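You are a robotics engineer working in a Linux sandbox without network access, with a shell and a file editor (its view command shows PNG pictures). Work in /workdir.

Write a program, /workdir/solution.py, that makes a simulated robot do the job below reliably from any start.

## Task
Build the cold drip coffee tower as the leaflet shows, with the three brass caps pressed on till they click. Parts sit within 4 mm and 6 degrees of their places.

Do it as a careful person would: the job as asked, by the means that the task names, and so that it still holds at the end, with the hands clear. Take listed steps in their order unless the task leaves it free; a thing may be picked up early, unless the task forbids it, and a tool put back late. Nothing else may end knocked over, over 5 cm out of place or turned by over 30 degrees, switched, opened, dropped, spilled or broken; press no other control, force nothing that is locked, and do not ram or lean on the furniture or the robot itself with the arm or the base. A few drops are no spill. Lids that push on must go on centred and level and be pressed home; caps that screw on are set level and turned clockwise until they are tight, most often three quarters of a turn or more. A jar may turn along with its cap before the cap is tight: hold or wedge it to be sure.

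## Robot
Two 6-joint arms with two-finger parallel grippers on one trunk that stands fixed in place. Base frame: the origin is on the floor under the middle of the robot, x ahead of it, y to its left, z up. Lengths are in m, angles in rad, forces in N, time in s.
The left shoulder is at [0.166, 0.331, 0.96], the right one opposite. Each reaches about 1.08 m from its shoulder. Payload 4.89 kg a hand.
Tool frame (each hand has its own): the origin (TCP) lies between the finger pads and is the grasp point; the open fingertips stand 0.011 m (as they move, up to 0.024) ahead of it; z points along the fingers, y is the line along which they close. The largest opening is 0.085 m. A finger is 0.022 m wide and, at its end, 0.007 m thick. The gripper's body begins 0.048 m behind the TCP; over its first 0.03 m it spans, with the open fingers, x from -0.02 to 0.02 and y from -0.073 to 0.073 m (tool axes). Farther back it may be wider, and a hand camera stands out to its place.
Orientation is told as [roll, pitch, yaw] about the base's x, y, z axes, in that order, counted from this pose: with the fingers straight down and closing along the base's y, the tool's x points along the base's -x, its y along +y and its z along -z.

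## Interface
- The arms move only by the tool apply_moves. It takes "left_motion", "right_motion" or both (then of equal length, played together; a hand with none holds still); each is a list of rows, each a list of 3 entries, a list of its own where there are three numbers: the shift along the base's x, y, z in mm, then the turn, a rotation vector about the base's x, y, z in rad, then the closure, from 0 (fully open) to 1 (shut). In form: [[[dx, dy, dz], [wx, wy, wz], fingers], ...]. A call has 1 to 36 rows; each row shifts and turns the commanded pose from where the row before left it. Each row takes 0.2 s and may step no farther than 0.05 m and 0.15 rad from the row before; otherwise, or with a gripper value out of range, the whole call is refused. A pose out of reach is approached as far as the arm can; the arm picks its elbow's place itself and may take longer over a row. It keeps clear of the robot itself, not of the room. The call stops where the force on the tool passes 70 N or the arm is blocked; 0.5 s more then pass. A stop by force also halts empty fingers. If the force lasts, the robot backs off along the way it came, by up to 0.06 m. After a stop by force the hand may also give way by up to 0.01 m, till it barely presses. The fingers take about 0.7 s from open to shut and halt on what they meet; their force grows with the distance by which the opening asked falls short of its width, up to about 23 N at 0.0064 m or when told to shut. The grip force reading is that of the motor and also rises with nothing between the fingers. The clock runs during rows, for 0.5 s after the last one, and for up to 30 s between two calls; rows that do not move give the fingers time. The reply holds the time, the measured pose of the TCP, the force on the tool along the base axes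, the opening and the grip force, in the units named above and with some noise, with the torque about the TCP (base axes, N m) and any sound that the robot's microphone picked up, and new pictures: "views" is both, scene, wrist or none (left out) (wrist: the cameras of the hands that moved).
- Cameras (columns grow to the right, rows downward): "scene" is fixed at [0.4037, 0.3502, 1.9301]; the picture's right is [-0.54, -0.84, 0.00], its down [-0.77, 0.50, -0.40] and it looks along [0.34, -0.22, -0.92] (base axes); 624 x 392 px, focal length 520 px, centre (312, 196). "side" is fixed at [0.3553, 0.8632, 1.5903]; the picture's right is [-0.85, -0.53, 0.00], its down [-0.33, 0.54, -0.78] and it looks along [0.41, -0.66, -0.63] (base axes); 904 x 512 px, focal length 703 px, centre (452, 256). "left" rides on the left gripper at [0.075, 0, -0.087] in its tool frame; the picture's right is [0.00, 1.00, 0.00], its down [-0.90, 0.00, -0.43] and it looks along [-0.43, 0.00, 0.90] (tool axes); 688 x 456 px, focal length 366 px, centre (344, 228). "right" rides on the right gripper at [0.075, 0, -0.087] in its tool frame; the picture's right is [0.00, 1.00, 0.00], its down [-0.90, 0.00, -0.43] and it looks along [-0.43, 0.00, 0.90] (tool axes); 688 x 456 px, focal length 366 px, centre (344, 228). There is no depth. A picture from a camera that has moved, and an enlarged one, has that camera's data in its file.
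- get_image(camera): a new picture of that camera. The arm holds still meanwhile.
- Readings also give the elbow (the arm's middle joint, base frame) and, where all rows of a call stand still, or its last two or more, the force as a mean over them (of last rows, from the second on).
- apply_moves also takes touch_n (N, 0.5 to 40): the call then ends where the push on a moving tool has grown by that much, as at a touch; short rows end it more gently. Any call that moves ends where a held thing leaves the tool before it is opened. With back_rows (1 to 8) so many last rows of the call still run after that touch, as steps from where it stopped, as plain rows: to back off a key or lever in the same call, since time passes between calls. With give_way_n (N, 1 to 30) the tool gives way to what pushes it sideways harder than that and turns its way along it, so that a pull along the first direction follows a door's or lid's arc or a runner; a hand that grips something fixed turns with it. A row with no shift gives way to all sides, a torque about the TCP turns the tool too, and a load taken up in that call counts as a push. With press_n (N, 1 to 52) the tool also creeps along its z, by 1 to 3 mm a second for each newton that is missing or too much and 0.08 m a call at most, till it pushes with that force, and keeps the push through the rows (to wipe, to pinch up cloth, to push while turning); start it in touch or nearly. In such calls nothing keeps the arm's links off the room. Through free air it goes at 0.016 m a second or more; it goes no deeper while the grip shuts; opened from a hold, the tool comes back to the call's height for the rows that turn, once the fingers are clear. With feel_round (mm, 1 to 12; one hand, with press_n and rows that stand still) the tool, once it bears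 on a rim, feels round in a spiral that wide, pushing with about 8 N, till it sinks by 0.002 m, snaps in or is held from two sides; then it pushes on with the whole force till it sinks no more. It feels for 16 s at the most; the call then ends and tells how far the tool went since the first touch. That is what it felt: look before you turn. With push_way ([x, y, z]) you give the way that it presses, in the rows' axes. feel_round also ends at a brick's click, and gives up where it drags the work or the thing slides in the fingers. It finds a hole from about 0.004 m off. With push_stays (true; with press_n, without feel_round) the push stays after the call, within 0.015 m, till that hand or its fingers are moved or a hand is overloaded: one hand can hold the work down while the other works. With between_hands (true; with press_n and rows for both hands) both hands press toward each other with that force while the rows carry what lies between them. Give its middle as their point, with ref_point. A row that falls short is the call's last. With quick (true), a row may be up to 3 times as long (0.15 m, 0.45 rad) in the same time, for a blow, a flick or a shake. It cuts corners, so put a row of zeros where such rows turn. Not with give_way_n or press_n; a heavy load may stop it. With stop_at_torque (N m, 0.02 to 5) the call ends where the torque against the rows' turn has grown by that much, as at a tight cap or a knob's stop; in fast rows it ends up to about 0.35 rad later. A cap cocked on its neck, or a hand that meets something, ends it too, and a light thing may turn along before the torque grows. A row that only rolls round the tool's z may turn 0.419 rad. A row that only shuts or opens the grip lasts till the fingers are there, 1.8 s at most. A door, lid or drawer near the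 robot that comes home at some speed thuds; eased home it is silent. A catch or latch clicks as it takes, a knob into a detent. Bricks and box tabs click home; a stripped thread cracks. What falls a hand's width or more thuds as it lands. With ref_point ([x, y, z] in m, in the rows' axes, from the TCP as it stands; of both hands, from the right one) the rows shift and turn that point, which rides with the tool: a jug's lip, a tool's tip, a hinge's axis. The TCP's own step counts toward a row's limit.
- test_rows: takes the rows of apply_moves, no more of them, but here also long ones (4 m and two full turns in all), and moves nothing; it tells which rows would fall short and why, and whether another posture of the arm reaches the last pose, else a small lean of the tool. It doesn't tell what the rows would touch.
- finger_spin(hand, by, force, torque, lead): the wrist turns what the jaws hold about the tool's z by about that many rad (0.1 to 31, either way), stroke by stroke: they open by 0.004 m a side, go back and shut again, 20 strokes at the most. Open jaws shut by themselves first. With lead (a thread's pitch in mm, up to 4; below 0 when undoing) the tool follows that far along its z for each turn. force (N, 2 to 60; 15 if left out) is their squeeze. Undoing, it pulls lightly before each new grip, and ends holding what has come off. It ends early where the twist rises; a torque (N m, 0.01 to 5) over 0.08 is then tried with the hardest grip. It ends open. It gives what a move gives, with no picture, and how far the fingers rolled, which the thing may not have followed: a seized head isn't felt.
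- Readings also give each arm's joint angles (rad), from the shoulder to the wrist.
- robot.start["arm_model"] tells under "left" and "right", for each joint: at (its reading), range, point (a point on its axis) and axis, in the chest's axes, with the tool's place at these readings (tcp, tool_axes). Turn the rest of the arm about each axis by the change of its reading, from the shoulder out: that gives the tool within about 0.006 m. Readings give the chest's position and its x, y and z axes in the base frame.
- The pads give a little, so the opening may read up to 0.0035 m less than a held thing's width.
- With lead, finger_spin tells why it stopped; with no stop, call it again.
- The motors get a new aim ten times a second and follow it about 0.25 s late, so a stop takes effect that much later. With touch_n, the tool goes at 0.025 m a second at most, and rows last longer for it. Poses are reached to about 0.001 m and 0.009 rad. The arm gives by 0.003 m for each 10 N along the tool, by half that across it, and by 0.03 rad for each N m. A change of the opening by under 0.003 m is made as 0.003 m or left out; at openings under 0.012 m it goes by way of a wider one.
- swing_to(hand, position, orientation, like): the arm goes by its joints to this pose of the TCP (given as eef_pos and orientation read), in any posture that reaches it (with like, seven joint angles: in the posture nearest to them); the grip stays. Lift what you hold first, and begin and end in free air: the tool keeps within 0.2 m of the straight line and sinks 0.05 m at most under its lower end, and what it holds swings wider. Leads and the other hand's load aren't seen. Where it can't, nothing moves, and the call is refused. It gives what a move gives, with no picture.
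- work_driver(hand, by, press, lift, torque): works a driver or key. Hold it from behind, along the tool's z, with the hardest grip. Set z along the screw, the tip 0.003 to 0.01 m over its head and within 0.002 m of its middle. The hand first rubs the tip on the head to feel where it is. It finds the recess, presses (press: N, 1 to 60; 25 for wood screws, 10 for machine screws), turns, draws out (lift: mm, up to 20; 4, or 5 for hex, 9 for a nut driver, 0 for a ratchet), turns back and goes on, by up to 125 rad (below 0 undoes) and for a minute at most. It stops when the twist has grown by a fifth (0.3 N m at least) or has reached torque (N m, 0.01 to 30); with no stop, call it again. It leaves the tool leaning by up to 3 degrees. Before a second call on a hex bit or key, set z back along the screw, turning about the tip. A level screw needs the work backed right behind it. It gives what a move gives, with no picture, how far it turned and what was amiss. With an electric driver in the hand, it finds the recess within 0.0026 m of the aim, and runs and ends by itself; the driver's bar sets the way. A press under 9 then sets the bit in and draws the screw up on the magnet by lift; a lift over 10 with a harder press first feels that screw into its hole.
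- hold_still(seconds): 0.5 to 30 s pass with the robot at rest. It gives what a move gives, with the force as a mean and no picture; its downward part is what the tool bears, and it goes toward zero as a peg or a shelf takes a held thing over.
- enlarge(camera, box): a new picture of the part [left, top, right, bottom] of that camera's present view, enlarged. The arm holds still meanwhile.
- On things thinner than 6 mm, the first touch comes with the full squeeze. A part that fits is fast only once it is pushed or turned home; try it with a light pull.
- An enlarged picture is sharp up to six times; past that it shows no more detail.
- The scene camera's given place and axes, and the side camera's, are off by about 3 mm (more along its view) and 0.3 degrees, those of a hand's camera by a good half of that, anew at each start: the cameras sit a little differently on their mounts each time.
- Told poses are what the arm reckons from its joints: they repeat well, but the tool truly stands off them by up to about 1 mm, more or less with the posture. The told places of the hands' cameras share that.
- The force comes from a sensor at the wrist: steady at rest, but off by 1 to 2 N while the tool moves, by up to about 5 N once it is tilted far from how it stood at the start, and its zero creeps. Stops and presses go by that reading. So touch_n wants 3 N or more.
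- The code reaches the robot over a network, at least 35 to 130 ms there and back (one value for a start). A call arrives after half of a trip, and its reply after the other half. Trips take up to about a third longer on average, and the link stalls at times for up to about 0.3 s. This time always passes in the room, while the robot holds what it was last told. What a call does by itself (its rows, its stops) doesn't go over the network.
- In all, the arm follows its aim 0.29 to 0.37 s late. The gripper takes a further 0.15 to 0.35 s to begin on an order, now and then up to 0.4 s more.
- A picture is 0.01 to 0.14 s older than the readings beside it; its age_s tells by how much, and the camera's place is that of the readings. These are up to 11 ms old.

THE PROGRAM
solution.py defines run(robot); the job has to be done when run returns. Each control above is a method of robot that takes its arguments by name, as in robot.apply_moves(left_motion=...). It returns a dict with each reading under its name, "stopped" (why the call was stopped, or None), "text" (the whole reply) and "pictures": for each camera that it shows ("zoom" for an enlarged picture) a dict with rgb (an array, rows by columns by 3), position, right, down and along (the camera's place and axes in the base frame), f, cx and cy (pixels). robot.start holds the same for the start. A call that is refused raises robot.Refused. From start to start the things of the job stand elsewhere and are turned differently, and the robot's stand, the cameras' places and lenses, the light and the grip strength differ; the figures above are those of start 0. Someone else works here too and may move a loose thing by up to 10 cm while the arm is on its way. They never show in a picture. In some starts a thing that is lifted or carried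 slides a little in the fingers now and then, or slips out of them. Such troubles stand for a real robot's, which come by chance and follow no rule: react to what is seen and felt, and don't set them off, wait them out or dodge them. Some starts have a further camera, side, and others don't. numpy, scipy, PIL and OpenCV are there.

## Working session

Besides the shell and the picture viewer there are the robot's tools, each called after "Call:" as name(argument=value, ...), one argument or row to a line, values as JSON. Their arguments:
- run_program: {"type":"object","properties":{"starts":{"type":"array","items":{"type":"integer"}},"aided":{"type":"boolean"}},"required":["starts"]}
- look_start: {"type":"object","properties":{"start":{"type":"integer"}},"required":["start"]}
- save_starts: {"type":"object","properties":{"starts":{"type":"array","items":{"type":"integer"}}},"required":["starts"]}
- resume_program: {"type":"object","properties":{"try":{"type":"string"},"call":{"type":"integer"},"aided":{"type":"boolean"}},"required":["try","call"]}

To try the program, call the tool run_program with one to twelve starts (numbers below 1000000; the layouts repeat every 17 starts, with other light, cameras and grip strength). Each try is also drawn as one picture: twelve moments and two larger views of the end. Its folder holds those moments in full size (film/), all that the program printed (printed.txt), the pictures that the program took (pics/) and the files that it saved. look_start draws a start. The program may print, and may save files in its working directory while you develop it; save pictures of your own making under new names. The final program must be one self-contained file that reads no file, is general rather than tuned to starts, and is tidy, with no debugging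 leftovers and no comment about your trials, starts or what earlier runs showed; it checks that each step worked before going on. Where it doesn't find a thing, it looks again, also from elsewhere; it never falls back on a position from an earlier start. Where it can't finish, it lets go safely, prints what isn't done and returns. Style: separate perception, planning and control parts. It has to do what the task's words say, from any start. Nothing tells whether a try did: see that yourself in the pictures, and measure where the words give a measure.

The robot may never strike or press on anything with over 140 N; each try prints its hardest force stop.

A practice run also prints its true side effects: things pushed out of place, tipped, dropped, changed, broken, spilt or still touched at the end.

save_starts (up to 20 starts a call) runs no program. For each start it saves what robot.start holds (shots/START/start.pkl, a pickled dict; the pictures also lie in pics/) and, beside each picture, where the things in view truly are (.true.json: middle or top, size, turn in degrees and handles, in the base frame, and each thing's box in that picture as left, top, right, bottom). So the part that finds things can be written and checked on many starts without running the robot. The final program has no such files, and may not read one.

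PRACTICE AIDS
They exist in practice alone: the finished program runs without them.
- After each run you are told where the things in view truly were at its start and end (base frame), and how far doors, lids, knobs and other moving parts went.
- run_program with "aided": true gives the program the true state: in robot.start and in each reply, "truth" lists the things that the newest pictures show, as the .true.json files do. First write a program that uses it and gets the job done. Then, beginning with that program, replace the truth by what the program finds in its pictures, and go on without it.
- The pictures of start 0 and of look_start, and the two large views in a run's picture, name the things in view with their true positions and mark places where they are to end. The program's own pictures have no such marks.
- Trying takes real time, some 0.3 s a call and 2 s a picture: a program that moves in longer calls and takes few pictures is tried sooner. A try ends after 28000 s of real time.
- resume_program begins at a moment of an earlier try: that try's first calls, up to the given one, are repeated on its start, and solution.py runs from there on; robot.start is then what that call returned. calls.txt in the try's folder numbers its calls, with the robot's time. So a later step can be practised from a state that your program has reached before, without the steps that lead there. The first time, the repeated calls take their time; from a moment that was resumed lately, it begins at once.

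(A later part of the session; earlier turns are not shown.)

```bash
cd /workdir; cat src/h_job.py
```

```text
def pointing_down(x, y, z, tilt=0.0):
    return frame((x, y, z)) @ turn(-Y * tilt) @ frame(rotation=FINGERS_DOWN)


WAITING = {"left": pointing_down(0.45, 0.6, 1.1), "right": pointing_down(0.45, -0.6, 1.1)}
OVERVIEWS = [{"left": pointing_down(0.7, 0.46, 1.08), "right": pointing_down(0.7, -0.42, 1.08)},
             {"left": pointing_down(0.72, 0.2, 1.08), "right": pointing_down(0.72, -0.16, 1.08)},
             {"left": pointing_down(0.85, 0.22, 1.08, 0.15), "right": pointing_down(0.87, -0.4, 1.06, 0.15)},
             {"left": pointing_down(0.6, 0.36, 1.02, 0.5), "right": pointing_down(0.62, -0.26, 1.0, 0.55)}]


class Pilot:
    """Leads the arms through free air, round all that is known."""

    def __init__(self, body, world):
        self.body, self.world = body, world

    def withdraw(self, hand):
        if apart(self.body.tool(hand), WAITING[hand]) > 20 * MM:
            self.travel(Arm(hand), Arm(hand).joints(WAITING[hand][None])[0], self.body.opening(hand))

    def reach(self, arm, tool, opening, load=None):
        """Brings a hand to a pose, with the other arm out of its way."""
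        self.withdraw(HANDS[arm.hand == HANDS[0]])
        self.travel(arm, arm.joints(tool[None])[0], opening, load)

    def travel(self, arm, joints, opening, load=None):
        present = self.body.arm(arm.hand)
        if present != arm:
            self.travel(present, present.threshold, self.body.opening(arm.hand))
            self.body.swing(arm)
        if load:
            skin = carry(inverse(load.hold), load.thing.shape.skin)
            router = Router(arm, self.world.without(load.thing), opening, skin)
        else:
            router = Router(arm, self.world.things + self.world.lost, opening)
            self.body.set_fingers(arm.hand, opening)
        corners = router.route(self.body.joints(arm.hand), joints)
        if corners is None:
            raise NoWay(f"no free way for the {arm.hand} hand")
        self.body.travel(arm, corners, 0.5 if load else 1.0)

    def look_at(self, points, distances=(0.26, 0.32), arms=ARMS, former_eyes=()):
        """A view of the points from wherever they show best; None if they can't be seen."""
        for arm, joints in plan_looks(self.world, points, distances, arms, former_eyes)[:4]:
            try:
                self.reach(arm, arm.poses(joints[None])[0], FULL_OPENING)
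            except NoWay:
                continue
            return self.body.look(arm.hand)[0]
        return None


# ============================================================================
# The job
# ============================================================================

class Scout:
    """Keeps the world model true: finds the things, and checks that they are where they are thought to be."""

    MOST_LOOKS = 40

    def __init__(self, pilot):
        self.pilot, self.body, self.world = pilot, pilot.body, pilot.world

    def survey(self):
        """Calibrates the cameras and finds the whole kit."""
        body, shots = self.body, {hand: [] for hand in HANDS}
        for hand in HANDS if self.world.things else ():
            self.pilot.withdraw(hand)
        for poses in [WAITING] + OVERVIEWS:
            body.go({hand: straight(body.tool(hand), poses[hand]) for hand in HANDS})
            if poses is WAITING:
                overview = body.overlook()
            for hand in HANDS:
                shots[hand].append(body.look(hand))
        views = []
        for hand in HANDS:
            body.mounts[hand] = calibrate_mount([view for view, _ in shots[hand][:3]])
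            own = [view.taken_from(tool @ body.mounts[hand], view.blockers) for view, tool in shots[hand][1:]]
            body.greys[hand] = table_grey(own, TABLE_HEIGHT)
            for view in own:
                view.grey = body.greys[hand]
            views += own
        overview.grey = body.greys["scene"] = table_grey([overview], TABLE_HEIGHT)
        self.find_kit(views, [overview])

    def look_at_thing(self, thing, former_eyes=()):
        distances = np.array([0.15, 0.2, 0.28]) + thing.shape.radius
        return self.pilot.look_at(all_points([thing]), distances, former_eyes=former_eyes)

    def find_kit(self, views, far_views):
        """Looks into the views, then at doubtful sightings and at unseen places, till nothing is missing."""
        world, hopes, checked = self.world, Hopes(Terrain([])), []
        for _ in range(self.MOST_LOOKS):
            finder = Finder(world, views, far_views, checked)
            doubtful = [sighting.thing for kind in world.missing() for sighting in finder.find(kind)]
            if not world.missing():
                return
            unchecked = [thing for thing in doubtful if not finder.was_checked(thing)]
            if unchecked:
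                checked.append(unchecked[0].middle)
                view = self.look_at_thing(unchecked[0])
            else:
                view = self.pilot.look_at(hopes.next_places(views, world.things))
            views += [view] * bool(view)
        raise Hopeless(f"not found: {', '.join(world.missing())}")

    def recover(self, lost):
        """Looks at unseen places and at whatever might be the lost thing, till it is found."""
        known = [thing for thing in self.world.things if not (lost.kind == "base" and thing.placed)]
        hunt, views = Hunt(lost.kind, known), []
        hopes = Hopes(hunt.terrain, [lost])
        for count in range(self.MOST_LOOKS):
            suspect = hunt.suspect(max(1.5 - 0.1 * count, 0.9))
            view = self.look_at_thing(*suspect) if suspect else self.pilot.look_at(hopes.next_places(views, known))
            if view:
                views.append(view)
                hunt.add(view)
                found = hunt.catch()
                if found:
                    self.world.lost.remove(lost)
                    self.world.things.append(found)
                    return
        raise Hopeless(f"the {lost.kind} is nowhere to be seen")

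    def verify(self, thing, view=None):
        """Refines a thing's pose from the view or from a look of its own, and gives it up as lost if it isn't there."""
        enough = 0.6 if thing.kind == "plate" else 0.45
        for look, least in ((lambda: view, enough), (lambda: self.look_at_thing(thing), 0.7 * enough)):
            view = look()
            if view:
                fit = EdgeFitter([thing], [view], self.world.without(thing)).fit(resting(thing, 1.5))
                if fit.support > least and fit.seen > 12:
                    thing.pose = fit.motion @ thing.pose
                    return
        if view and fit.seen > 12:
            self.world.lose(thing)
            raise Trouble(f"the {thing.kind} isn't in its place")


class Handler:
    """Picks things up and puts them down."""

    # Where a part that doesn't go in is tried next (mm): along the camera's view, which tells least, and across it.
    PROBES = [(0, 0), (0, 0), (3, 0), (-3, 0), (0, 3), (0, -3), (6, 0), (-6, 0), (4, 4), (-4, -4), (4, -4), (-4, 4)]

    def __init__(self, scout):
        self.scout, self.pilot, self.body, self.world = scout, scout.pilot, scout.body, scout.world
        self.load, self.replans = None, 0

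    # --- Picking up

    def pick(self, thing, transfer):
        """Takes a thing up; False if it lies otherwise than the transfer was planned for."""
        access, hand, planned = transfer.pick, transfer.arm.hand, thing.pose
        start, others = shifted(access.tool, access.empty_way), self.world.without(thing)
        hidden = access.leeway and in_sight((start @ CAMERA_MOUNT)[:3, 3], all_points([thing]), others).mean() < 0.35
        view = self.scout.look_at_thing(thing) if hidden else None
        self.pilot.reach(transfer.arm, start, access.opening)
        sighting = confirm(thing, [view or self.body.look(hand)[0]], others)
        if sighting.merit < 0.5 and sighting.support < 0.55:
            self.world.lose(thing)
            raise Trouble(f"the {thing.kind} isn't where it was")
        shift, thing.pose = sighting.thing.middle - thing.middle, sighting.thing.pose
        turned, fussy = norm(turn_between(planned, thing.pose)) / DEG, self.replans < 2
        if norm(shift) > (1.5 if access.leeway and fussy else 5) * MM or turned > (8 if fussy else 22):
            self.replans += 1
            return False
        self.replans = 0
        tool = thing.pose @ inverse(planned) @ access.tool if turned < 8 else shifted(access.tool, shift)
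        self.body.move(hand, shifted(tool, 0.8 * access.empty_way))
        try:
            self.body.feel_along(hand, tool, 18 if access.leeway else 7)
            self.grasp(thing, transfer, sighting.support)
        except Trouble:
            self.let_go(hand, access.opening, shifted(tool, access.empty_way))
            self.world.lose(thing)
            raise
        lifted = shifted(thing.pose, access.loaded_way)
        self.body.move(hand, lifted @ self.load.hold, 0.35)
        self.inspect_load()
        if lifted[2, 3] - thing.position[2] > 3 * MM:
            self.body.move(hand, shifted(self.body.tool(hand), Z * (lifted[2, 3] - thing.position[2])), 0.35)
        return True

    def grasp(self, thing, transfer, support):
        """Shuts the fingers on a thing whose edges have shown with this support."""
        hand, meant = transfer.arm.hand, transfer.pick.meant
        view, tool = self.body.look(hand)
        fit = EdgeFitter([thing], [view], self.world.without(thing)).fit(resting(thing, 1.2))
        if fit.seen > 30 and fit.support < 0.45 * support:
            raise Trouble(f"the {thing.kind} isn't between the fingers")
        self.body.set_fingers(hand, 0)
        if abs(self.body.opening(hand) - transfer.grip.width + 1 * MM) > 4 * MM:
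            raise Trouble(f"the fingers didn't shut on the {thing.kind} as they should")
        # The pads square the thing up; only its offsets within their plane remain.
        seen, contact = inverse(tool) @ fit.motion @ thing.pose, Z * 10 * MM
        twist = np.r_[carry(seen @ inverse(meant), contact) - contact, turn_between(meant, seen)] * [1, 0, 1, 0, 1, 0]
        hold = inverse(twisted(meant, twist, contact))
        illusion = fit_illusion(thing.moved(fit.motion), view, self.world.without(thing))
        thing.pose = tool @ inverse(hold)
        seeming_shift = illusion.motion[:3, 3] @ tool[:3, :3]
        self.load = Load(thing, transfer.arm, transfer.grip, hold, illusion.support, seeming_shift)

    def holds(self):
        return self.body.opening(self.load.arm.hand) > 2.5 * MM and not self.body.slipped

    def inspect_load(self):
        """Measures how the thing sits in the hand; gives the view and the tool's pose in the thing's frame."""
        load, thing = self.load, self.load.thing
        view, tool = self.body.look(load.arm.hand)
        if not self.holds():
            raise Trouble(f"the {thing.kind} slipped out of the hand")
        illusion = tool[:3, :3] @ load.illusion
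        thing.pose = shifted(tool @ inverse(load.hold), illusion)
        opening = self.body.opening(load.arm.hand)
        fit, slid = fit_in_hand(thing, tool, opening, view, self.world.without(thing), load.support)
        thing.pose = shifted(fit.motion @ thing.pose, -illusion)
        load.in_doubt = fit.support < (0.3 if abs(opening - load.grip.width) < 5 * MM else 0.6) * load.support
        if load.in_doubt:
            raise Trouble(f"it doesn't show how the {thing.kind} sits in the hand")
        hold = inverse(thing.pose) @ tool
        if slid:
            if apart(hold, load.hold) > 2 * MM or norm(turn_between(hold, load.hold)) > 2 * DEG:
                load.grip = Grip(hold, opening + 0.5 * MM)
            load.hold, load.support = hold, fit.support
        return view, hold

    # --- Putting down

    def let_go(self, hand, opening, clear):
        self.body.set_fingers(hand, opening)
        self.body.move(hand, clear, 0.4)

    def aligned(self, target, hold):
        """The tool's pose, turned no more than needed, that brings the held thing to the target."""
        if self.load.thing.kind != "plate":
            off = inverse(target) @ self.body.tool(self.load.arm.hand) @ inverse(hold)
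            target = target @ turn(Z * np.arctan2(off[1, 0] - off[0, 1], off[0, 0] + off[1, 1]))
        return target @ hold

    def lower(self, tool, depth, force=5):
        """Lowers the hand to the tool's pose till it touches; tells how far above that pose it stopped."""
        hand = self.load.arm.hand
        heights = [self.body.tool(hand)[2, 3] - tool[2, 3]]
        while heights[-1] > -7 * MM:
            delicate = heights[-1] < 7 * MM or heights[-1] > depth - 6 * MM
            heights.append(heights[-1] - (1.3 if delicate else 4) * MM)
        self.body.follow({hand: [shifted(tool, Z * height) for height in heights]}, touch_n=force)
        if not self.holds():
            raise Trouble(f"the {self.load.thing.kind} slipped out of the hand")
        return self.body.tool(hand)[2, 3] - tool[2, 3]

    def insert(self, aim, depth):
        """Lowers the held thing into the pose that `aim` finds in a view, and gives that; None if it has slid."""
        hand, kind, grip = self.load.arm.hand, self.load.thing.kind, self.load.grip
        # Round parts that have gone in a good way find the rest by themselves.
        low_enough = {"plate": 5 * MM, "carafe": 2.5 * MM}.get(kind, max(4 * MM, depth - 8 * MM))
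        for along, across in np.array(self.PROBES) * MM:
            for _ in range(3):
                view, hold = self.inspect_load()
                if self.load.grip is not grip:
                    return None
                target = aim(view)
                tool = self.aligned(target, hold)
                tool = shifted(tool, along * unit(np.cross(tool[:3, 1], Z)) + across * tool[:3, 1])
                present = self.body.tool(hand)
                far = norm((tool - present)[:2, 3]) > 7 * MM or norm(turn_between(tool, present)) > 5 * DEG
                self.body.move(hand, shifted(tool, Z * (depth + (12 if far else 6) * MM)), 0.3)
                if not far:
                    break
            height = self.lower(tool, depth)
            if 2.5 * MM < height < depth - 6 * MM:
                height = self.lower(tool, depth, 10)
            if height < low_enough:
                return target
            self.body.move(hand, shifted(self.body.tool(hand), Z * (depth + 10 * MM - height)), 0.3)
        raise Trouble(f"the {kind} doesn't go in")

    def press_home(self):
        """Presses the held cap down, ever harder, till it is heard to click; tells whether it was."""
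        for force in (18, 26, 34, 40):
            if not self.body.clicked:
                self.body.press_down(self.load.arm.hand, force)
        return self.body.clicked

    def seat(self, target, depth, aim=None):
        """Takes the held thing into its place; gives the hand's access and the thing's pose there."""
        load, thing = self.load, self.load.thing
        for _ in range(4):
            access = plan_putting(load, target, depth, self.world.without(thing))
            if not access:
                break
            self.pilot.reach(load.arm, shifted(access.tool, access.loaded_way), load.grip.width, load)
            self.body.sounds.clear()
            pose = self.insert(aim or (lambda view: target), depth)
            if pose is not None:
                return access, pose
        raise Trouble(f"the {thing.kind} can't be put there as it is held")

    def leave(self, access, pose):
        """Lets the seated thing go, and checks that it stays."""
        thing, hand = self.load.thing, self.load.arm.hand
        thing.pose, self.load = pose, None
        self.let_go(hand, access.opening, shifted(self.body.tool(hand), access.empty_way))
        self.scout.verify(thing, self.body.look(hand)[0])

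    def put(self, target, depth):
        self.leave(*self.seat(target, depth))

    def empty_hand(self):
        """Puts a thing that is still held aside, or gives one up as lost that has fallen."""
        load, thing, hand = self.load, self.load.thing, self.load.arm.hand
        others = self.world.without(thing)
        self.body.stand(hand, 4)
        if self.holds():
            tipped = (table_places(thing.kind, lean, others) for lean in (0, 90, 55))
            places = (place for place in itertools.chain(parking_places(thing.kind, others), *tipped)
                      if not load.in_doubt and plan_putting(load, *place, others))
            for place in itertools.islice(places, load.parkings_tried, 3):
                load.parkings_tried += 1
                return self.put(*place)
            self.set_down_anyhow()
        tool = self.body.tool(hand)
        opening, way = plan_leaving(load, tool, others)
        thing.pose, self.load = tool @ inverse(load.hold), None
        self.world.lose(thing)
        self.let_go(hand, opening, shifted(tool, way))

    def set_down_anyhow(self):
        """Lowers the held thing onto a free place till it or the hand touches."""
        load, hand = self.load, self.load.arm.hand
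        for low in plan_setting_down(load, self.body.tool(hand), self.world.without(load.thing))[:4]:
            try:
                self.pilot.reach(load.arm, shifted(low, 0.07 * Z), load.grip.width, load)
            except NoWay:
                continue
            self.body.follow({hand: straight(self.body.tool(hand), shifted(low, -0.04 * Z), 0.12)}, touch_n=5)
            return


class Job:
    """Follows the leaflet, and takes stock after whatever goes wrong."""

    MOST_ATTEMPTS = 18

    def __init__(self, robot):
        self.body, self.world = Body(robot), World()
        self.pilot = Pilot(self.body, self.world)
        self.scout = Scout(self.pilot)
        self.handler = Handler(self.scout)
        self.built, self.steps = {}, leaflet_steps(Thing("base", np.eye(4)))
        self.clicked, self.attempts = set(), Counter()

    def aim(self, step, view):
        """The step's target as a view of the hand shows it; a plate hides too much of its posts for that."""
        whole, bearers = fit_bearers(step, self.built, view, self.world.things)
        if whole.seen > 40 and whole.support < 0.15:
            raise Trouble("the tower isn't where it was")
        return step.target(self.built if step.kind == "plate" else bearers)

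    def check_storey(self, arms=ARMS):
        """Looks at the parts that have been built in since the last plate."""
        newest_first = reversed(self.built.values())
        parts = list(itertools.takewhile(lambda part: part.kind not in ("plate", "base"), newest_first))
        tops = np.vstack([carry(part.pose, circle(5 * MM, part.shape.high[2], 4)) for part in parts])
        view = self.pilot.look_at(tops, (0.24, 0.3), arms)
        for part in parts:
            self.scout.verify(part, view)

    def check_carafe(self, step):
        """Strikes the carafe off the list again if it is off the middle of its ring, which leaves it much play."""
        carafe = self.built[step.name]
        view = self.pilot.look_at(all_points([carafe]), (0.28, 0.33))
        for part in (self.built["base"], carafe):
            self.scout.verify(part, view)
        if not self.sits(step, carafe, step.target(self.built)):
            self.built.pop(step.name).placed = False

    def sits(self, step, thing, target):
        """Whether a part is in its place."""
        if step.kind == "cap":
            return step in self.clicked and apart(thing.pose, target) < 10 * MM
        askew = norm(turn_between(thing.pose, target)) if step.kind == "plate" else lean_of(thing.pose)
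        return apart(thing.pose, target) < (2.6 if step.kind == "carafe" else 3.2) * MM and askew < 2.5 * DEG

    def fit_part(self, step):
        """Brings a part one transfer nearer to its place in the tower."""
        target, depth = step.target(self.built), step.depth * MM
        thing = min(self.world.all(step.kind, placed=False),
                    key=lambda each: (apart(each.pose, target) > 40 * MM, each.middle[0]))
        if self.sits(step, thing, target):
            thing.placed, self.built[step.name] = True, thing
            return
        plan = plan_transfers(thing, self.world.without(thing), target, depth)
        transfer = plan[0] if plan else plan_righting(thing, self.world.without(thing))
        if not transfer:
            self.world.lose(thing)
            raise Trouble(f"no way to get at the {step.kind}")
        if len(plan) == 1 and step.kind == "plate":
            self.check_storey([transfer.arm])
            target = step.target(self.built)
        if not self.handler.pick(thing, transfer):
            return
        if len(plan) != 1:
            self.handler.put(transfer.target, transfer.depth)
            return
        access, pose = self.handler.seat(target, depth, partial(self.aim, step))
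        if step.kind == "cap" and self.handler.press_home():
            self.clicked.add(step)
        thing.placed, self.built[step.name] = True, thing
        self.handler.leave(access, pose)
        if step.kind == "carafe" and self.attempts[1] < 6:
            self.check_carafe(step)

    def clear_the_way(self):
        """Parks the parts that would be hard to get at once the tower has grown."""
        built, loose = dict(self.built), [thing for thing in self.world.things if not thing.placed]
        for step in self.steps_left():
            target = step.target(built)
            thing = min((each for each in loose if each.kind == step.kind), key=lambda each: each.middle[0])
            loose.remove(thing)
            later = loose + list(built.values())
            if norm((thing.middle - built["base"].middle)[:2]) < 0.3 and step.kind != "plate":
                cost = pick_cost(thing, later)
                if cost > GOOD_TRANSFER - 1 and pick_cost(thing, self.world.without(thing)) < cost - 1:
                    for _ in range(3):
                        plan = plan_transfers(thing, self.world.without(thing), target, step.depth * MM, later)
                        if plan and self.handler.pick(thing, plan[0]):
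                            self.handler.put(plan[0].target, plan[0].depth)
                            break
            built[step.name] = Thing(step.kind, target)

    def steps_left(self):
        return [step for step in self.steps if step.name not in self.built]

    def take_stock(self):
        """Empties the hand, finds what is missing, and strikes what has left the tower off the list."""
        if self.handler.load:
            self.handler.empty_hand()
            for base in self.world.all("base"):
                self.scout.verify(base)
        while self.world.lost:
            self.scout.recover(self.world.lost[-1])
        if self.world.missing():
            self.scout.survey()
        base, former = self.world.all("base")[0], self.built.get("base")
        self.built = {name: part for name, part in self.built.items() if part in self.world.things}
        if base is not former:
            for part in self.built.values():
                part.pose = base.pose @ inverse(former.pose) @ part.pose
            base.placed, self.built, self.steps = True, {"base": base, **self.built}, leaflet_steps(base)

    def build(self):
        while self.attempts[len(self.built)] < self.MOST_ATTEMPTS:
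            self.attempts[len(self.built)] += 1
            try:
                self.take_stock()
                if not self.steps_left():
                    return self.check_storey()
                step = self.steps_left()[0]
                if step is self.steps[2]:
                    self.clear_the_way()
                if self.attempts[len(self.built)] % 4 == 3:
                    for name in step.bearers:
                        self.scout.verify(self.built[name])
                self.fit_part(step)
            except Trouble as trouble:
                print(f"Setback: {trouble}")
        raise Hopeless("too many setbacks")

    def finish(self):
        """Puts down what is still held, and takes the hands clear."""
        actions = [self.handler.empty_hand] if self.handler.load else []
        for action in actions + [partial(self.pilot.withdraw, hand) for hand in HANDS]:
            try:
                action()
            except Trouble as trouble:
                print(f"Setback: {trouble}")


def run(robot):
    job = Job(robot)
    try:
        job.build()
    except Hopeless as reason:
        print(f"Giving up: {reason}.  Not done: {', '.join(step.name for step in job.steps_left()) or 'the check'}.")
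    for step in job.steps:
        if step.kind == "cap" and step.name in job.built and step not in job.clicked:
            print(f"Not sure to be done: {step.name} wasn't heard to click.")
    job.finish()
```

```bash
cd /workdir; cat src/g_control.py; cat dev/dbg.py
```

```text
# ============================================================================
# Control
# ============================================================================

class Trouble(Exception):
    """Something didn't go as planned; the job takes stock and tries again."""


class NoWay(Trouble):
    """There is no free way for an arm; it hasn't moved."""


class Hopeless(Exception):
    """The job can't be finished."""


MOST_ROWS, ROW_SHIFT, ROW_TURN = 36, 0.044, 0.13


def eased(length):
    """Shares of a way that would take `length` rows at full speed, with a gentle start and end."""
    for count in itertools.count(1):
        speeds = np.minimum(np.minimum(np.arange(count), np.arange(count)[::-1]) / 2.5 + 0.2, 1)
        if speeds.sum() >= length:
            return np.cumsum(speeds) / speeds.sum()


def straight(start, end, pace=1.0):
    length = max(apart(start, end) / ROW_SHIFT, norm(turn_between(start, end)) / ROW_TURN)
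    return [blend(start, end, share) for share in eased(length / pace)]


def swept(arm, start, end, pace):
    """The tool's poses, row by row, while the joints go evenly from start to end."""
    joints = np.linspace(start, end, 60)
    poses = arm.poses(joints)
    turns = Rotation.from_matrix(poses[1:, :3, :3] @ poses[:-1, :3, :3].transpose(0, 2, 1)).magnitude()
    rows = np.max([norm(np.diff(poses[:, :3, 3], axis=0)) / ROW_SHIFT, turns / ROW_TURN,
                   np.abs(np.diff(joints, axis=0)).max(1) / 0.2], 0)
    marks = np.r_[0, np.cumsum(rows + 1e-9)]
    shares = np.interp(eased(marks[-1] / pace) * marks[-1], marks, np.linspace(0, 1, len(marks)))
    return list(arm.poses(start + shares[:, None] * (end - start)))


class Body:
    """The robot: its readings, its moves and its pictures."""

    def __init__(self, robot):
        self.robot, self.reading = robot, robot.start
        self.closures = {hand: 1 - min(self.opening(hand) / FULL_OPENING, 1) for hand in HANDS}
        self.mounts, self.greys = dict.fromkeys(HANDS, CAMERA_MOUNT), {}
        self.slipped, self.sounds = False, []

    def tool(self, hand):
        rotation = Rotation.from_euler("xyz", self.reading[f"{hand}_orientation"]).as_matrix()
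        return frame(self.reading[f"{hand}_eef_pos"], rotation @ FINGERS_DOWN)

    def joints(self, hand):
        return np.delete(self.reading[f"{hand}_joint angles"], 2)

    def arm(self, hand):
        return Arm(hand, bool(self.joints(hand)[4] < 0))

    def opening(self, hand):
        return self.reading[f"{hand}_grip_width"]

    @property
    def clicked(self):
        return bool({"click", "snap"} & set(self.sounds))

    def call(self, control, **arguments):
        try:
            reply = getattr(self.robot, control)(**arguments)
        except self.robot.Refused as refusal:
            raise Trouble(f"the robot refused a move ({refusal})") from None
        self.reading = {**self.reading, **reply}
        self.sounds += reply.get("heard", "").replace(",", " ").split()
        self.slipped |= "left the tool" in (reply["stopped"] or "")
        return reply

    def follow(self, paths, **options):
        """Leads each hand through its poses, one a row; tells why the move was stopped, if it was."""
        count = max(map(len, paths.values()))
        for rows in np.array_split(np.arange(count), -(-count // MOST_ROWS)):
            motions = {}
            for hand, path in paths.items():
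                poses = [self.tool(hand)] + [path[min(row, len(path) - 1)] for row in rows]
                motions[f"{hand}_motion"] = [
                    [((after - before)[:3, 3] / MM).tolist(), turn_between(before, after).tolist(), self.closures[hand]]
                    for before, after in zip(poses, poses[1:])]
            stopped = self.call("apply_moves", **motions, **options)["stopped"]
            if stopped:
                return stopped
        return None

    def go(self, paths, **options):
        """Like follow, for moves that must arrive."""
        stopped = self.follow(paths, **options)
        for hand, path in paths.items():
            if stopped or apart(self.tool(hand), path[-1]) > 6 * MM:
                raise Trouble(f"the {hand} hand didn't arrive ({stopped})")

    def move(self, hand, pose, pace=0.5):
        self.go({hand: straight(self.tool(hand), pose, pace)})

    def feel_along(self, hand, pose, force):
        """Goes slowly straight to a pose, and gives up at a touch."""
        start = self.tool(hand)
        count = int(apart(start, pose) / (4.5 * MM)) + 2
        self.go({hand: [blend(start, pose, share) for share in np.linspace(0, 1, count)[1:]]}, touch_n=force)

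    def press_down(self, hand, force):
        """Presses straight down with this force, and eases off again."""
        path = [shifted(self.tool(hand), -Z * depth) for depth in np.linspace(0, 5 + 0.8 * force, 30)[1:] * MM]
        if not self.follow({hand: path}, touch_n=force):
            self.follow({hand: [shifted(self.tool(hand), (self.tool(hand) - path[-1])[:3, 3])]})

    def travel(self, arm, corners, pace):
        path = []
        for start, end in zip(corners, corners[1:]):
            leg = swept(arm, start, end, pace)
            if path and len(path + leg) > MOST_ROWS:
                self.go({arm.hand: path})
                path = []
            path += leg
        self.go({arm.hand: path})

    def swing(self, arm):
        """Swings an arm's wrist over, into the posture of this one."""
        pose = arm.poses(arm.threshold[None])[0]
        angles = Rotation.from_matrix(pose[:3, :3] @ FINGERS_DOWN).as_euler("xyz")
        self.call("swing_to", hand=arm.hand, position=pose[:3, 3].tolist(), orientation=angles.tolist(),
                  like=np.insert(arm.threshold, 2, 0).tolist())
        if self.arm(arm.hand) != arm:
            raise Trouble(f"the {arm.hand} wrist didn't swing over")

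    def stand(self, hand, rows=1, **options):
        motion = [[[0, 0, 0], [0, 0, 0], self.closures[hand]]] * rows
        return self.call("apply_moves", **{f"{hand}_motion": motion}, **options)

    def set_fingers(self, hand, opening):
        closure = float(np.clip(1 - opening / FULL_OPENING, 0, 1))
        if abs(closure - self.closures[hand]) > 0.01:
            self.closures[hand] = closure
            self.stand(hand)
            self.slipped = False

    def seen_tool(self, hand, picture):
        """The tool's pose for a picture of its camera, whose axes are told more finely than the tool's own."""
        axes = np.c_[picture["right"], picture["down"], picture["along"]] @ CAMERA_MOUNT[:3, :3].T
        return frame(self.tool(hand)[:3, 3], Rotation.from_matrix(axes).as_matrix())

    def hand_balls(self, hand, tool):
        return placed_balls(tool[None], hand_balls(min(round(self.opening(hand), 3), FULL_OPENING)))[0]

    def look(self, hand):
        """A view from a hand's camera, and the tool's pose in it."""
        picture = self.stand(hand, views="wrist")["pictures"][hand]
        tool = self.seen_tool(hand, picture)
        return View(picture, tool @ self.mounts[hand], self.hand_balls(hand, tool)[:-3], self.greys.get(hand)), tool

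    def overlook(self):
        """A view from the fixed camera."""
        picture = self.call("get_image", camera="scene")["pictures"]["scene"]
        camera = frame(picture["position"], np.c_[picture["right"], picture["down"], picture["along"]])
        balls = [self.hand_balls(hand, self.tool(hand)) for hand in HANDS]
        balls += [self.arm(hand).balls(self.joints(hand)[None])[0] for hand in HANDS]
        return View(picture, camera, np.vstack(balls), self.greys.get("scene"))
# ---- development wrapper (never part of the final file)
import time, pickle, traceback, os, re
_L=open('log.txt','w'); _S=dict(n=0,truth=None,t=0,job=None,recs=[],t0=time.time(),c0=time.process_time())
np.set_printoptions(precision=1,suppress=True,linewidth=200)
def log(*a): print(*a,file=_L,flush=True)
_NAMES={'tower base':'base','tower plate':'plate','drip funnel':'funnel','coffee chamber':'chamber','filter sieve':'sieve','drip spreader':'spreader','water globe':'globe','globe stopper':'stopper'}
def _wrap(cls,name,before=None,after=None):
    f=getattr(cls,name) if cls else globals()[name]
    def g(*a,**k):
        if before: before(*a,**k)
        r=f(*a,**k)
        if after: after(r,*a,**k)
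        return r
    setattr(cls,name,g) if cls else globals().__setitem__(name,g)
def _call(r,self,control,**k):
    _S['n']+=1; _S['t']=r.get('t',_S['t'])
    for c,pic in r.get('pictures',{}).items(): _S['truth']=r.get('truth'); _S[c]=_S.get(c,0)+1; pic['name']='%s%d'%(c,_S[c])
    if control in('get_image','enlarge','test_rows'): return
    h='left' if 'left_motion' in k else 'right'
    extra={a:b for a,b in r.items() if not re.match('left|right|chest|t$|text|pictures|stopped|truth',a)}
    if r['stopped'] or extra or 'press_n' in k: log('    #%d t=%.0f'%(_S['n'],_S['t']),{a:b for a,b in k.items() if 'motion' not in a},'|',(r['stopped'] or '').split(';')[0].replace('the force on the tool changed by as much as was asked','touch'),extra,'F',r.get(h+'_force'),'z %.1f'%(r[h+'_eef_pos'][2]/MM))
_wrap(Body,'call',after=_call)
def _true(th):
    T=_S['truth']; T=T['things'] if isinstance(T,dict) else T or []
    c=[t for t in T if _NAMES.get(t['name'],t['name'])==th.kind]
    if not c: return ''
    t=min(c,key=lambda t:norm(np.array(t['centre'])-th.middle)); 
    return 'err %s tilt %s'%((th.middle-t['centre'])/MM,t['tilt'])
def _show(tag,r,parts,v,others,pivot):
    p=parts[-1]; q=p.moved(r.motion)
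    log('     ',tag,v.picture.get('name'),p.kind,len(parts),'d',(carry(r.motion,pivot)-pivot)/MM,'w%.1f'%(norm(turn_between(np.eye(4),r.motion))/DEG),'sup %.2f n %d'%(r.support,r.seen),'lean %.1f'%(lean_of(q.pose)/DEG),_true(q))
    _S['recs'].append(dict(tag=tag,name=v.picture.get('name'),camera=v.camera,blockers=v.blockers,grey=v.grey,parts=[(t.kind,t.pose) for t in parts],others=[(t.kind,t.pose) for t in others],motion=r.motion,truth=_S['truth']))
import sys
def _fit(r,self,freedom,*a,**k):
    who=sys._getframe(2).f_code.co_name
    if who in('grasp','verify','fit_bearers','fit_illusion'): _show(who,r,self.parts,self.views[0],self.others,freedom.pivot)
_wrap(EdgeFitter,'fit',after=_fit)
_wrap(None,'fit_in_hand',after=lambda r,th,tool,o,v,others,usual: _show('SLID' if r[1] else 'hand',r[0],[th],v,others,th.position))
def _conf(r,th,views,others,*a):
    if sys._getframe(2).f_code.co_name=='pick': _show('pre c%.2f'%r.colour,Fit(r.thing.pose@inverse(th.pose),r.support),[th],views[0],others,th.middle)
    elif _S['job'].built: log('      sight',th.kind,r.thing.middle/MM,'lean %.0f yaw %.0f sup %.2f col %.2f ov %.2f'%(lean_of(r.thing.pose)/DEG,np.arctan2(*r.thing.pose[1::-1,2])/DEG,r.support,r.colour,r.overlap),_true(r.thing))
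_wrap(None,'confirm',after=_conf)
def _tilt(g):
    z=g.hold[:3,2]; x=g.hold[:3,0]; return 'E' if abs(g.hold[2,1])>.9 else round(np.degrees(np.arctan2(-x[2],-z[2])))
def _desc(p): return '+'.join(f'{x.arm.hand[0]}{"F"*x.arm.flipped}{_tilt(x.grip)}/h{x.grip.hold[2,3]/MM:.0f}/{x.cost:.1f}' for x in p) or 'FAIL'
_wrap(None,'plan_transfers',after=lambda r,th,*a,**k: log('  plan',th.kind,th.middle/MM,_desc(r)))
def _step(self,step):
    log('STEP',step.name,'#%d t=%.0f real=%.0f cpu=%.0f'%(_S['n'],_S['t'],time.time()-_S['t0'],time.process_time()-_S['c0']))
    pickle.dump(dict(things=[(t.kind,t.pose,t.placed) for t in self.world.things],built={k:self.world.things.index(v) for k,v in self.built.items() if v in self.world.things},mounts=self.body.mounts,greys=self.body.greys,closures=self.body.closures),open('state%03d.pkl'%_S['n'],'wb'))
    pickle.dump(_S['recs'],open('recs.pkl','wb'))
_wrap(Job,'fit_part',before=_step)
_wrap(Handler,'lower',after=lambda r,self,*a,**k: log('    lowered to %.1f'%(r/MM),'lateral',(self.body.tool(self.load.arm.hand)-a[0])[:2,3]/MM))
_wrap(Pilot,'look_at',after=lambda r,self,p,*a,**k: log('  look',p.mean(0)/MM,len(p),r and (r.picture['name'],r.eye/MM),self.world.missing()))
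_wrap(Body,'set_fingers',after=lambda r,self,h,o: o==0 and log('    shut #%d'%_S['n'],self.opening(h)/MM,self.reading[h+'_grasp_force']))
_wrap(Trouble,'__init__',before=lambda self,*a: log('  !! #%d'%_S['n'],*a))
_wrap(Job,'__init__',after=lambda r,self,robot: _S.update(job=self))
def _vrec(v): return dict(name=v.picture.get('name'),camera=v.camera,blockers=v.blockers,grey=v.grey)
def _truths(kinds):
    T=_S['truth']; T=T['things'] if isinstance(T,dict) else T or []
    return [t for t in T if _NAMES.get(t['name'],t['name']) in kinds]
_recover=Scout.recover
def _recover2(self,lost):
    w=self.world; n=_S['n']; rec=_S['rec']=dict(things=[(t.kind,t.pose) for t in w.things],lost={lost.kind:[lost.pose]},far=[],views=[],truth=[],missing={lost.kind:1})
    before=list(w.things); c0=time.process_time()
    try: _recover(self,lost)
    finally:
        rec['found']=[(t.kind,t.pose) for t in w.things if t not in before]; pickle.dump(rec,open('search%03d.pkl'%n,'wb'))
        loose={(tuple(t['centre']),t['tilt']) for t in rec['truth'] if all(norm(b.middle-t['centre'])>12*MM for b in before if b.kind==lost.kind)}
        log('  SEARCH',n,lost.kind,'from',lost.middle/MM,'looks',len(rec['views']),'cpu %.0f'%(time.process_time()-c0),'found',[(Thing(k,p).middle/MM,round(lean_of(p)/DEG)) for k,p in rec['found']],'truth',list(loose)[:3])
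Scout.recover=_recover2
def _added(r,self,view):
    _S['rec']['views'].append(_vrec(view)); _S['rec']['truth']+=_truths([self.kind])
    for g in self.guesses[:1]:
        e=np.hstack([c.rate(self.kind,g[None,:3],self.axes(g[None]),1,128) for c in self.clues])
        log('      best',g[:3]/MM,'lean %.0f'%(norm(g[3:5])/DEG),' '.join('%.0f(%.0f)'%(100*a,10*b) for a,b in e.T if b>.2))
_wrap(Hunt,'add',after=_added)
def _noway0(r,th,others):
    if not r:
        j=_S['job']; st=j.steps_left()[0]
        pickle.dump(dict(kind=th.kind,pose=th.pose,others=[(t.kind,t.pose) for t in others],target=st.target(j.built),depth=st.depth*MM),open('noway%03d.pkl'%_S['n'],'wb'))
    else: log('  righting',_desc([r]),'lean %.0f'%(lean_of(r.target)/DEG))
_wrap(None,'plan_righting',after=_noway0)
RESUME=None
def _resume(self):
    j=_S['job']; s=pickle.load(open(RESUME,'rb')); self.world.things[:]=[Thing(*t) for t in s['things']]
    j.built.update({k:self.world.things[i] for k,i in s['built'].items()}); self.body.mounts,self.body.greys,self.body.closures=s['mounts'],s['greys'],s['closures']
_run=run
def run(robot):
    if RESUME: Scout.survey=_resume
    try: _run(robot)
    except Exception: traceback.print_exc(limit=-4); traceback.print_exc(file=_L)
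    log('END #%d t=%.0f real=%.0f cpu=%.0f'%(_S['n'],_S['t'],time.time()-_S['t0'],time.process_time()-_S['c0']))
    pickle.dump(_S['recs'],open('recs.pkl','wb'))
    print('built',len(_S['job'].built)-1,'t=%.0f'%_S['t'])
```

```bash
cd /workdir; grep -n -i "snap\|Setback\|cap" runs/028_start51/log.txt | cut -c1-220 | head -60
```

```text
30:  plan cap [917.5 -83.1 751. ] lE/h14/5.1+l90/h15/4.6
31:      pre c0.97 left11 cap 1 d [-1.5  0.7 -0. ] w0.5 sup 0.48 n 0 lean 90.0 
32:      grasp left12 cap 1 d [-0.5 -0.   0. ] w1.0 sup 0.58 n 69 lean 90.0 
34:      fit_illusion left12 cap 1 d [-0.1  0.1 -3.7] w0.0 sup 0.75 n 69 lean 90.0 
35:      hand left13 cap 1 d [-0.2 -0.1 -0.1] w0.1 sup 0.68 n 51 lean 89.9 
36:      hand left14 cap 1 d [-0.3 -0.  -0.1] w0.2 sup 0.63 n 51 lean 90.0 
39:      verify left15 cap 1 d [0.3 4.  0. ] w1.3 sup 0.54 n 75 lean 90.0 
215:STEP cap 2 #267 t=677 real=1169 cpu=78
216:  plan cap [660.3 -96.  751. ] l68/h22/5.3
217:      pre c0.97 left69 cap 1 d [-0.2  0.3  0. ] w0.4 sup 0.54 n 0 lean 90.0 
218:      grasp left70 cap 1 d [-0.1  0.5  0. ] w0.5 sup 0.62 n 90 lean 90.0 
220:      fit_illusion left70 cap 1 d [-0.6  0.1 -3.1] w0.0 sup 0.75 n 91 lean 90.0 
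221:      hand left71 cap 1 d [ 0.2 -0.  -0.4] w0.1 sup 0.67 n 68 lean 90.1 
222:      hand left72 cap 1 d [ 0.  -0.1 -0.2] w0.1 sup 0.65 n 68 lean 0.1 
227:    #284 t=737 {'touch_n': 18} | stopped in row 22 (left hand): touch {'heard': 'snap'} F [-3.2, -1.1, 1.9] z 1042.3
228:      verify left73 cap 1 d [ 1.3 -0.4  0. ] w0.0 sup 0.62 n 70 lean 0.0 
229:STEP cap 1 #287 t=742 real=1315 cpu=88
230:  plan cap [ 665.7 -227.3  751. ] r90/h15/4.4
231:      pre c0.97 right22 cap 1 d [0.8 0.2 0. ] w4.0 sup 0.61 n 0 lean 90.0 
232:      grasp right23 cap 1 d [0.2 0.1 0. ] w1.1 sup 0.61 n 86 lean 90.0 
234:      fit_illusion right23 cap 1 d [ 0.6 -0.7 -1.4] w0.0 sup 0.67 n 87 lean 90.0 
235:      hand right24 cap 1 d [ 0.2  0.1 -0.2] w0.1 sup 0.69 n 72 lean 90.0 
236:      hand right25 cap 1 d [-0.1  0.1  0. ] w0.1 sup 0.64 n 72 lean 0.5 
237:      fit_bearers right25 cap 5 d [-0.6 -0.4  0. ] w0.1 sup 0.66 n 246 lean 0.0 
241:    #303 t=787 {'touch_n': 18} | stopped in row 20 (right hand): touch {'heard': 'snap'} F [1.4, -4.8, -2.2] z 1036.2
242:      verify right26 cap 1 d [0.1 0.3 0. ] w0.0 sup 0.82 n 28 lean 0.0 
243:STEP cap 0 #306 t=792 real=1422 cpu=90
244:  plan cap [ 724.6 -406.9  751. ] r90/h15/4.6
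245:      pre c0.90 right27 cap 1 d [ 0.3  0.8 -0. ] w4.8 sup 0.67 n 0 lean 90.0 
246:      grasp right28 cap 1 d [0.2 0.3 0. ] w1.0 sup 0.69 n 86 lean 90.0 
248:      fit_illusion right28 cap 1 d [ 0.5  0.9 -1.6] w0.0 sup 0.74 n 86 lean 90.0 
249:      hand right29 cap 1 d [-0.2  0.1 -0. ] w0.2 sup 0.70 n 71 lean 90.1 
250:      hand right30 cap 1 d [0.1 0.1 0.1] w0.1 sup 0.69 n 71 lean 0.2 
251:      fit_bearers right30 cap 6 d [-0.5 -0.7  0. ] w0.1 sup 0.71 n 184 lean 0.0 
255:    #320 t=834 {'touch_n': 18} | stopped in row 22 (right hand): touch {'heard': 'snap'} F [2.6, -3.0, 0.4] z 1035.3
256:      verify right31 cap 1 d [-0.4 -1.5  0. ] w0.0 sup 0.27 n 26 lean 0.0 
258:      verify left74 cap 1 d [2.5 0.8 0. ] w0.0 sup 0.02 n 68 lean 0.0 
259:  !! #327 the cap isn't in its place
260:  look [ 789.2  109.2 1036. ] 13 ('left75', array([ 701.1,  109.3, 1278.9])) {'cap': 1}
262:  look [ 767.2  128.4 1024.9] 14 ('left76', array([ 766.8,  233.1, 1157.4])) {'cap': 1}
264:      sight cap [ 762.1  126.  1029.3] lean 179 yaw -86 sup 0.45 col 0.89 ov 0.16 
265:  SEARCH 327 cap from [ 775.3  127.4 1038. ] looks 2 cpu 8 found [(array([ 762.1,  126. , 1029.3]), 179)] truth []
266:STEP cap 0 #331 t=863 real=1578 cpu=101
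267:  plan cap [ 762.1  126.  1029.3] r-92/h5/6.3+l90/h15/4.6
268:      pre c0.83 right32 cap 1 d [-1.8 -0.7  0.4] w9.5 sup 0.39 n 0 lean 178.3 
269:STEP cap 0 #334 t=884 real=1606 cpu=107
270:  plan cap [ 760.3  125.3 1029.7] r-88/h7/5.9+l90/h15/4.6
271:      pre c0.68 right33 cap 1 d [-2.6 -1.2  0.4] w9.6 sup 0.36 n 0 lean 177.9 
```

```bash
cd /workdir; sed -n 205,300p runs/028_start51/log.txt | cut -c1-230
```

```text
      fit_illusion left65 plate 1 d [ 0. -0. -0.] w0.0 sup 0.90 n 68 lean 0.0 
      hand left66 plate 1 d [-0.3 -0.6 -1.2] w0.4 sup 0.82 n 55 lean 0.2 
      hand left67 plate 1 d [ 0.9 -0.2 -1.6] w0.2 sup 0.86 n 55 lean 0.2 
      fit_bearers left67 short post 3 d [-0.7  0.1  0. ] w0.0 sup 0.68 n 63 lean 0.0 
      fit_bearers left67 short post 1 d [0. 0. 0.] w0.0 sup 0.00 n 0 lean 0.0 
      fit_bearers left67 short post 1 d [-0.  0.  0.] w0.0 sup 0.70 n 54 lean 0.0 
      fit_bearers left67 short post 1 d [-0.2  0.   0. ] w0.0 sup 0.55 n 9 lean 0.0 
    #264 t=672 {'touch_n': 5} | stopped in row 22 (left hand): touch {} F [-1.1, -0.1, -1.6] z 1025.1
    lowered to -1.2 lateral [-0.6  0.1]
      verify left68 plate 1 d [-0.4 -0.1  0. ] w0.1 sup 0.89 n 160 lean 0.0 
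STEP cap 2 #267 t=677 real=1169 cpu=78
  plan cap [660.3 -96.  751. ] l68/h22/5.3
      pre c0.97 left69 cap 1 d [-0.2  0.3  0. ] w0.4 sup 0.54 n 0 lean 90.0 
      grasp left70 cap 1 d [-0.1  0.5  0. ] w0.5 sup 0.62 n 90 lean 90.0 
    shut #276 21.6 24.5
      fit_illusion left70 cap 1 d [-0.6  0.1 -3.1] w0.0 sup 0.75 n 91 lean 90.0 
      hand left71 cap 1 d [ 0.2 -0.  -0.4] w0.1 sup 0.67 n 68 lean 90.1 
      hand left72 cap 1 d [ 0.  -0.1 -0.2] w0.1 sup 0.65 n 68 lean 0.1 
      fit_bearers left72 plate 4 d [-0.2  0.1  0. ] w0.0 sup 0.77 n 112 lean 0.0 
      fit_bearers left72 short post 1 d [0.1 0.1 0. ] w0.0 sup 0.57 n 33 lean 0.0 
    #283 t=732 {'touch_n': 5} | stopped in row 19 (left hand): touch {} F [-2.3, -1.1, 1.0] z 1046.6
    lowered to 0.5 lateral [-0.3  1. ]
    #284 t=737 {'touch_n': 18} | stopped in row 22 (left hand): touch {'heard': 'snap'} F [-3.2, -1.1, 1.9] z 1042.3
      verify left73 cap 1 d [ 1.3 -0.4  0. ] w0.0 sup 0.62 n 70 lean 0.0 
STEP cap 1 #287 t=742 real=1315 cpu=88
  plan cap [ 665.7 -227.3  751. ] r90/h15/4.4
      pre c0.97 right22 cap 1 d [0.8 0.2 0. ] w4.0 sup 0.61 n 0 lean 90.0 
      grasp right23 cap 1 d [0.2 0.1 0. ] w1.1 sup 0.61 n 86 lean 90.0 
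    shut #295 22.1 24.5
      fit_illusion right23 cap 1 d [ 0.6 -0.7 -1.4] w0.0 sup 0.67 n 87 lean 90.0 
      hand right24 cap 1 d [ 0.2  0.1 -0.2] w0.1 sup 0.69 n 72 lean 90.0 
      hand right25 cap 1 d [-0.1  0.1  0. ] w0.1 sup 0.64 n 72 lean 0.5 
      fit_bearers right25 cap 5 d [-0.6 -0.4  0. ] w0.1 sup 0.66 n 246 lean 0.0 
      fit_bearers right25 short post 1 d [-0.  -0.1  0. ] w0.0 sup 0.74 n 51 lean 0.0 
    #302 t=783 {'touch_n': 5} | stopped in row 18 (right hand): touch {} F [0.8, -5.2, -0.1] z 1040.9
    lowered to 1.7 lateral [-0.3  0.2]
    #303 t=787 {'touch_n': 18} | stopped in row 20 (right hand): touch {'heard': 'snap'} F [1.4, -4.8, -2.2] z 1036.2
      verify right26 cap 1 d [0.1 0.3 0. ] w0.0 sup 0.82 n 28 lean 0.0 
STEP cap 0 #306 t=792 real=1422 cpu=90
  plan cap [ 724.6 -406.9  751. ] r90/h15/4.6
      pre c0.90 right27 cap 1 d [ 0.3  0.8 -0. ] w4.8 sup 0.67 n 0 lean 90.0 
      grasp right28 cap 1 d [0.2 0.3 0. ] w1.0 sup 0.69 n 86 lean 90.0 
    shut #312 22.1 24.9
      fit_illusion right28 cap 1 d [ 0.5  0.9 -1.6] w0.0 sup 0.74 n 86 lean 90.0 
      hand right29 cap 1 d [-0.2  0.1 -0. ] w0.2 sup 0.70 n 71 lean 90.1 
      hand right30 cap 1 d [0.1 0.1 0.1] w0.1 sup 0.69 n 71 lean 0.2 
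      fit_bearers right30 cap 6 d [-0.5 -0.7  0. ] w0.1 sup 0.71 n 184 lean 0.0 
      fit_bearers right30 short post 1 d [-0.2  0.   0. ] w0.0 sup 0.79 n 53 lean 0.0 
    #319 t=829 {'touch_n': 5} | stopped in row 18 (right hand): touch {} F [2.3, -3.3, -0.4] z 1040.4
    lowered to 1.9 lateral [-0.5 -0.8]
    #320 t=834 {'touch_n': 18} | stopped in row 22 (right hand): touch {'heard': 'snap'} F [2.6, -3.0, 0.4] z 1035.3
      verify right31 cap 1 d [-0.4 -1.5  0. ] w0.0 sup 0.27 n 26 lean 0.0 
  look [ 775.1  128.6 1038. ] 14 ('left74', array([ 724.9,  157.9, 1196.8])) {}
      verify left74 cap 1 d [2.5 0.8 0. ] w0.0 sup 0.02 n 68 lean 0.0 
  !! #327 the cap isn't in its place
  look [ 789.2  109.2 1036. ] 13 ('left75', array([ 701.1,  109.3, 1278.9])) {'cap': 1}
      best [ 768.   127.6 1025.5] lean 144 99(9)
  look [ 767.2  128.4 1024.9] 14 ('left76', array([ 766.8,  233.1, 1157.4])) {'cap': 1}
      best [ 761.1  125.7 1029.3] lean 179 87(10) 86(10)
      sight cap [ 762.1  126.  1029.3] lean 179 yaw -86 sup 0.45 col 0.89 ov 0.16 
  SEARCH 327 cap from [ 775.3  127.4 1038. ] looks 2 cpu 8 found [(array([ 762.1,  126. , 1029.3]), 179)] truth []
STEP cap 0 #331 t=863 real=1578 cpu=101
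  plan cap [ 762.1  126.  1029.3] r-92/h5/6.3+l90/h15/4.6
      pre c0.83 right32 cap 1 d [-1.8 -0.7  0.4] w9.5 sup 0.39 n 0 lean 178.3 
STEP cap 0 #334 t=884 real=1606 cpu=107
  plan cap [ 760.3  125.3 1029.7] r-88/h7/5.9+l90/h15/4.6
      pre c0.68 right33 cap 1 d [-2.6 -1.2  0.4] w9.6 sup 0.36 n 0 lean 177.9 
  look [774.8 129.4 981.5] 30 ('left77', array([ 710.6,  166.7, 1184.2])) {}
      verify left77 short post 1 d [-0.2 -0.8  0. ] w0.0 sup 0.21 n 84 lean 0.0 
  !! #339 the short post isn't in its place
  look [784.2 139.2 762.8] 24 ('left78', array([921.8, 218.7, 967. ])) {'short post': 1}
      best [607.  155.2 754.5] lean 89 20(10)
  look [687.4  35.8 753.1] 19 ('right34', array([611.6,  -7.7, 995.7])) {'short post': 1}
      best [737.6  91.1 766.7] lean 90 8(8) 16(10)
  look [845.7  60.  971.2] 7 ('left79', array([ 844.6,   59.8, 1230.3])) {'short post': 1}
      best [ 759.4   41.6 1033.6] lean 91 36(9)
  look [ 761.    33.1 1034. ] 30 ('left80', array([ 696.8,   70.1, 1236.4])) {'short post': 1}
      best [ 824.7  -15.3 1036.9] lean 90 29(8) 21(8)
  look [ 816.2  -13.9 1035.9] 30 ('right35', array([ 752. ,  -52.1, 1239.2])) {'short post': 1}
      best [ 822.8  -14.5 1039.2] lean 90 30(8) 21(8) 15(9)
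  look [ 703.   -13.5 1044.7] 30 ('right36', array([ 640.6,  -50.7, 1248.4])) {'short post': 1}
      best [ 822.8  -14.6 1039.1] lean 90 29(8) 22(8) 15(9) 2(9)
  look [ 814.3  -13.2 1038.1] 30 ('right37', array([ 777.6,  -77.5, 1240.2])) {'short post': 1}
      best [ 758.9  -70.8 1063.4] lean 111 24(6) 15(9) 23(8) 4(8) 27(7)
      sight short post [ 757.3  -69.3 1063.2] lean 111 yaw 88 sup 0.13 col 0.27 ov 0.14 
      sight short post [ 776.5   31.4 1071.8] lean 122 yaw -107 sup 0.14 col 0.12 ov 0.06 
  look [ 759.2  -62.2 1062. ] 30 ('right38', array([ 693.8, -177.7, 1233.8])) {'short post': 1}
      best [ 758.9  -70.9 1063.3] lean 111 24(6) 15(9) 23(8) 4(8) 27(7) 18(10)
      sight short post [ 757.3  -69.3 1063.1] lean 111 yaw 88 sup 0.13 col 0.27 ov 0.14 
      sight short post [ 687.8  -14.6 1043.5] lean 89 yaw 1 sup 0.12 col 0.05 ov 0.14 
  look [ 759.3  -62.3 1062. ] 30 ('right39', array([ 693.5, -178.1, 1232. ])) {'short post': 1}
      best [ 758.8  -70.8 1063.4] lean 110 23(6) 15(9) 23(8) 4(8) 29(7) 18(10) 24(10)
      sight short post [ 757.3  -69.6 1063.2] lean 111 yaw 88 sup 0.12 col 0.27 ov 0.14 
      sight short post [ 687.8  -14.6 1043.5] lean 89 yaw 1 sup 0.12 col 0.05 ov 0.14 
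  look [ 759.2  -62.3 1062.2] 30 ('right40', array([ 693.5, -177.5, 1233.8])) {'short post': 1}
      best [ 693.6  -14.5 1043.6] lean 90 20(8) 17(10) 18(7) -2(10) 22(9) 22(8) 22(8) 22(8)
```

```bash
cd /workdir; cat dev/rp.py; cat /tmp/p1.py; ls runs/028_start51/pics | sed -n 95,125p
```

```text
"""helpers to replay a run offline"""
from data import *; from viz import draw
import os
def picfile(run,name):
    import re; c,k=re.match(r'([a-z]+)(\d+)',name).groups()
    fs=sorted(glob.glob(f'/workdir/runs/{run}/pics/*_{c}.png'),key=lambda f:int(os.path.basename(f).split('_')[0])); fs=[f for f in fs if not os.path.basename(f).startswith('000_')]
    return fs[int(k)-1]
def state(run,n):
    s=pickle.load(open(f'/workdir/runs/{run}/state{n:03d}.pkl','rb')); w=World(); w.things=[Thing(*t) for t in s['things']]
    return w,{k:w.things[i] for k,i in s['built'].items()},s
def recs(run): return pickle.load(open(f'/workdir/runs/{run}/recs.pkl','rb'))
def view_of(run,r): return View(load(picfile(run,r['name'])),r['camera'],r['blockers'],r['grey'])
def things(l): return [Thing(*t) for t in l]
def show(run,names,out='/tmp/o.png',cols=3,scale=0.7):
    from mont import mont; mont([picfile(run,n) for n in names],out,cols,scale,1.3)
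def run_survey(run):
    f=sorted(glob.glob(f'/workdir/runs/{run}/state*.pkl'))[0]; s=pickle.load(open(f,'rb')); V=[]
    for h in HANDS:
        for k in range(2,6):
            p=load(picfile(run,f'{h}{k}')); cam=told_camera(p); T=cam@inverse(CAMERA_MOUNT)
            V.append(View(p,T@s['mounts'][h],placed_balls(T[None],hand_balls(0.0852))[0][:-3],s['greys'][h]))
    return V,things(s['things'])
import sys; sys.path.insert(0,'/workdir/dev')
from rp import *
run='027_start43'; R=recs(run); tiles=[]
for n in ('left52','left54','left55','left64'):
    r=[x for x in R if x['name']==n][0]; v=view_of(run,r); th=things(r['parts'])[0]
    print(n,r['tag'],yaw_of(th.pose)/DEG,yaw_of(th.moved(r['motion']).pose)/DEG,th.moved(r['motion']).position)
    im=v.rgb.copy()
    for view,p,d,w in EdgeFitter([th],[v],things(r['others'])).edges(r['motion']):
        for q in v.project(carry(r['motion'],p))[0]: cv2.circle(im,tuple(map(int,q)),1,(0,255,0),-1)
    tiles.append(im[::-1,::-1])
cv2.imwrite('/tmp/v.png',np.vstack([np.hstack(tiles[:2]),np.hstack(tiles[2:])])[...,::-1])
151_left.json
151_left.png
153_left.json
153_left.png
157_left.json
157_left.png
160_left.json
160_left.png
162_left.json
162_left.png
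168_left.json
168_left.png
171_left.json
171_left.png
174_left.json
174_left.png
178_left.json
178_left.png
180_left.json
180_left.png
187_left.json
187_left.png
190_right.json
190_right.png
193_right.json
193_right.png
197_right.json
197_right.png
199_right.json
199_right.png
205_right.json
```

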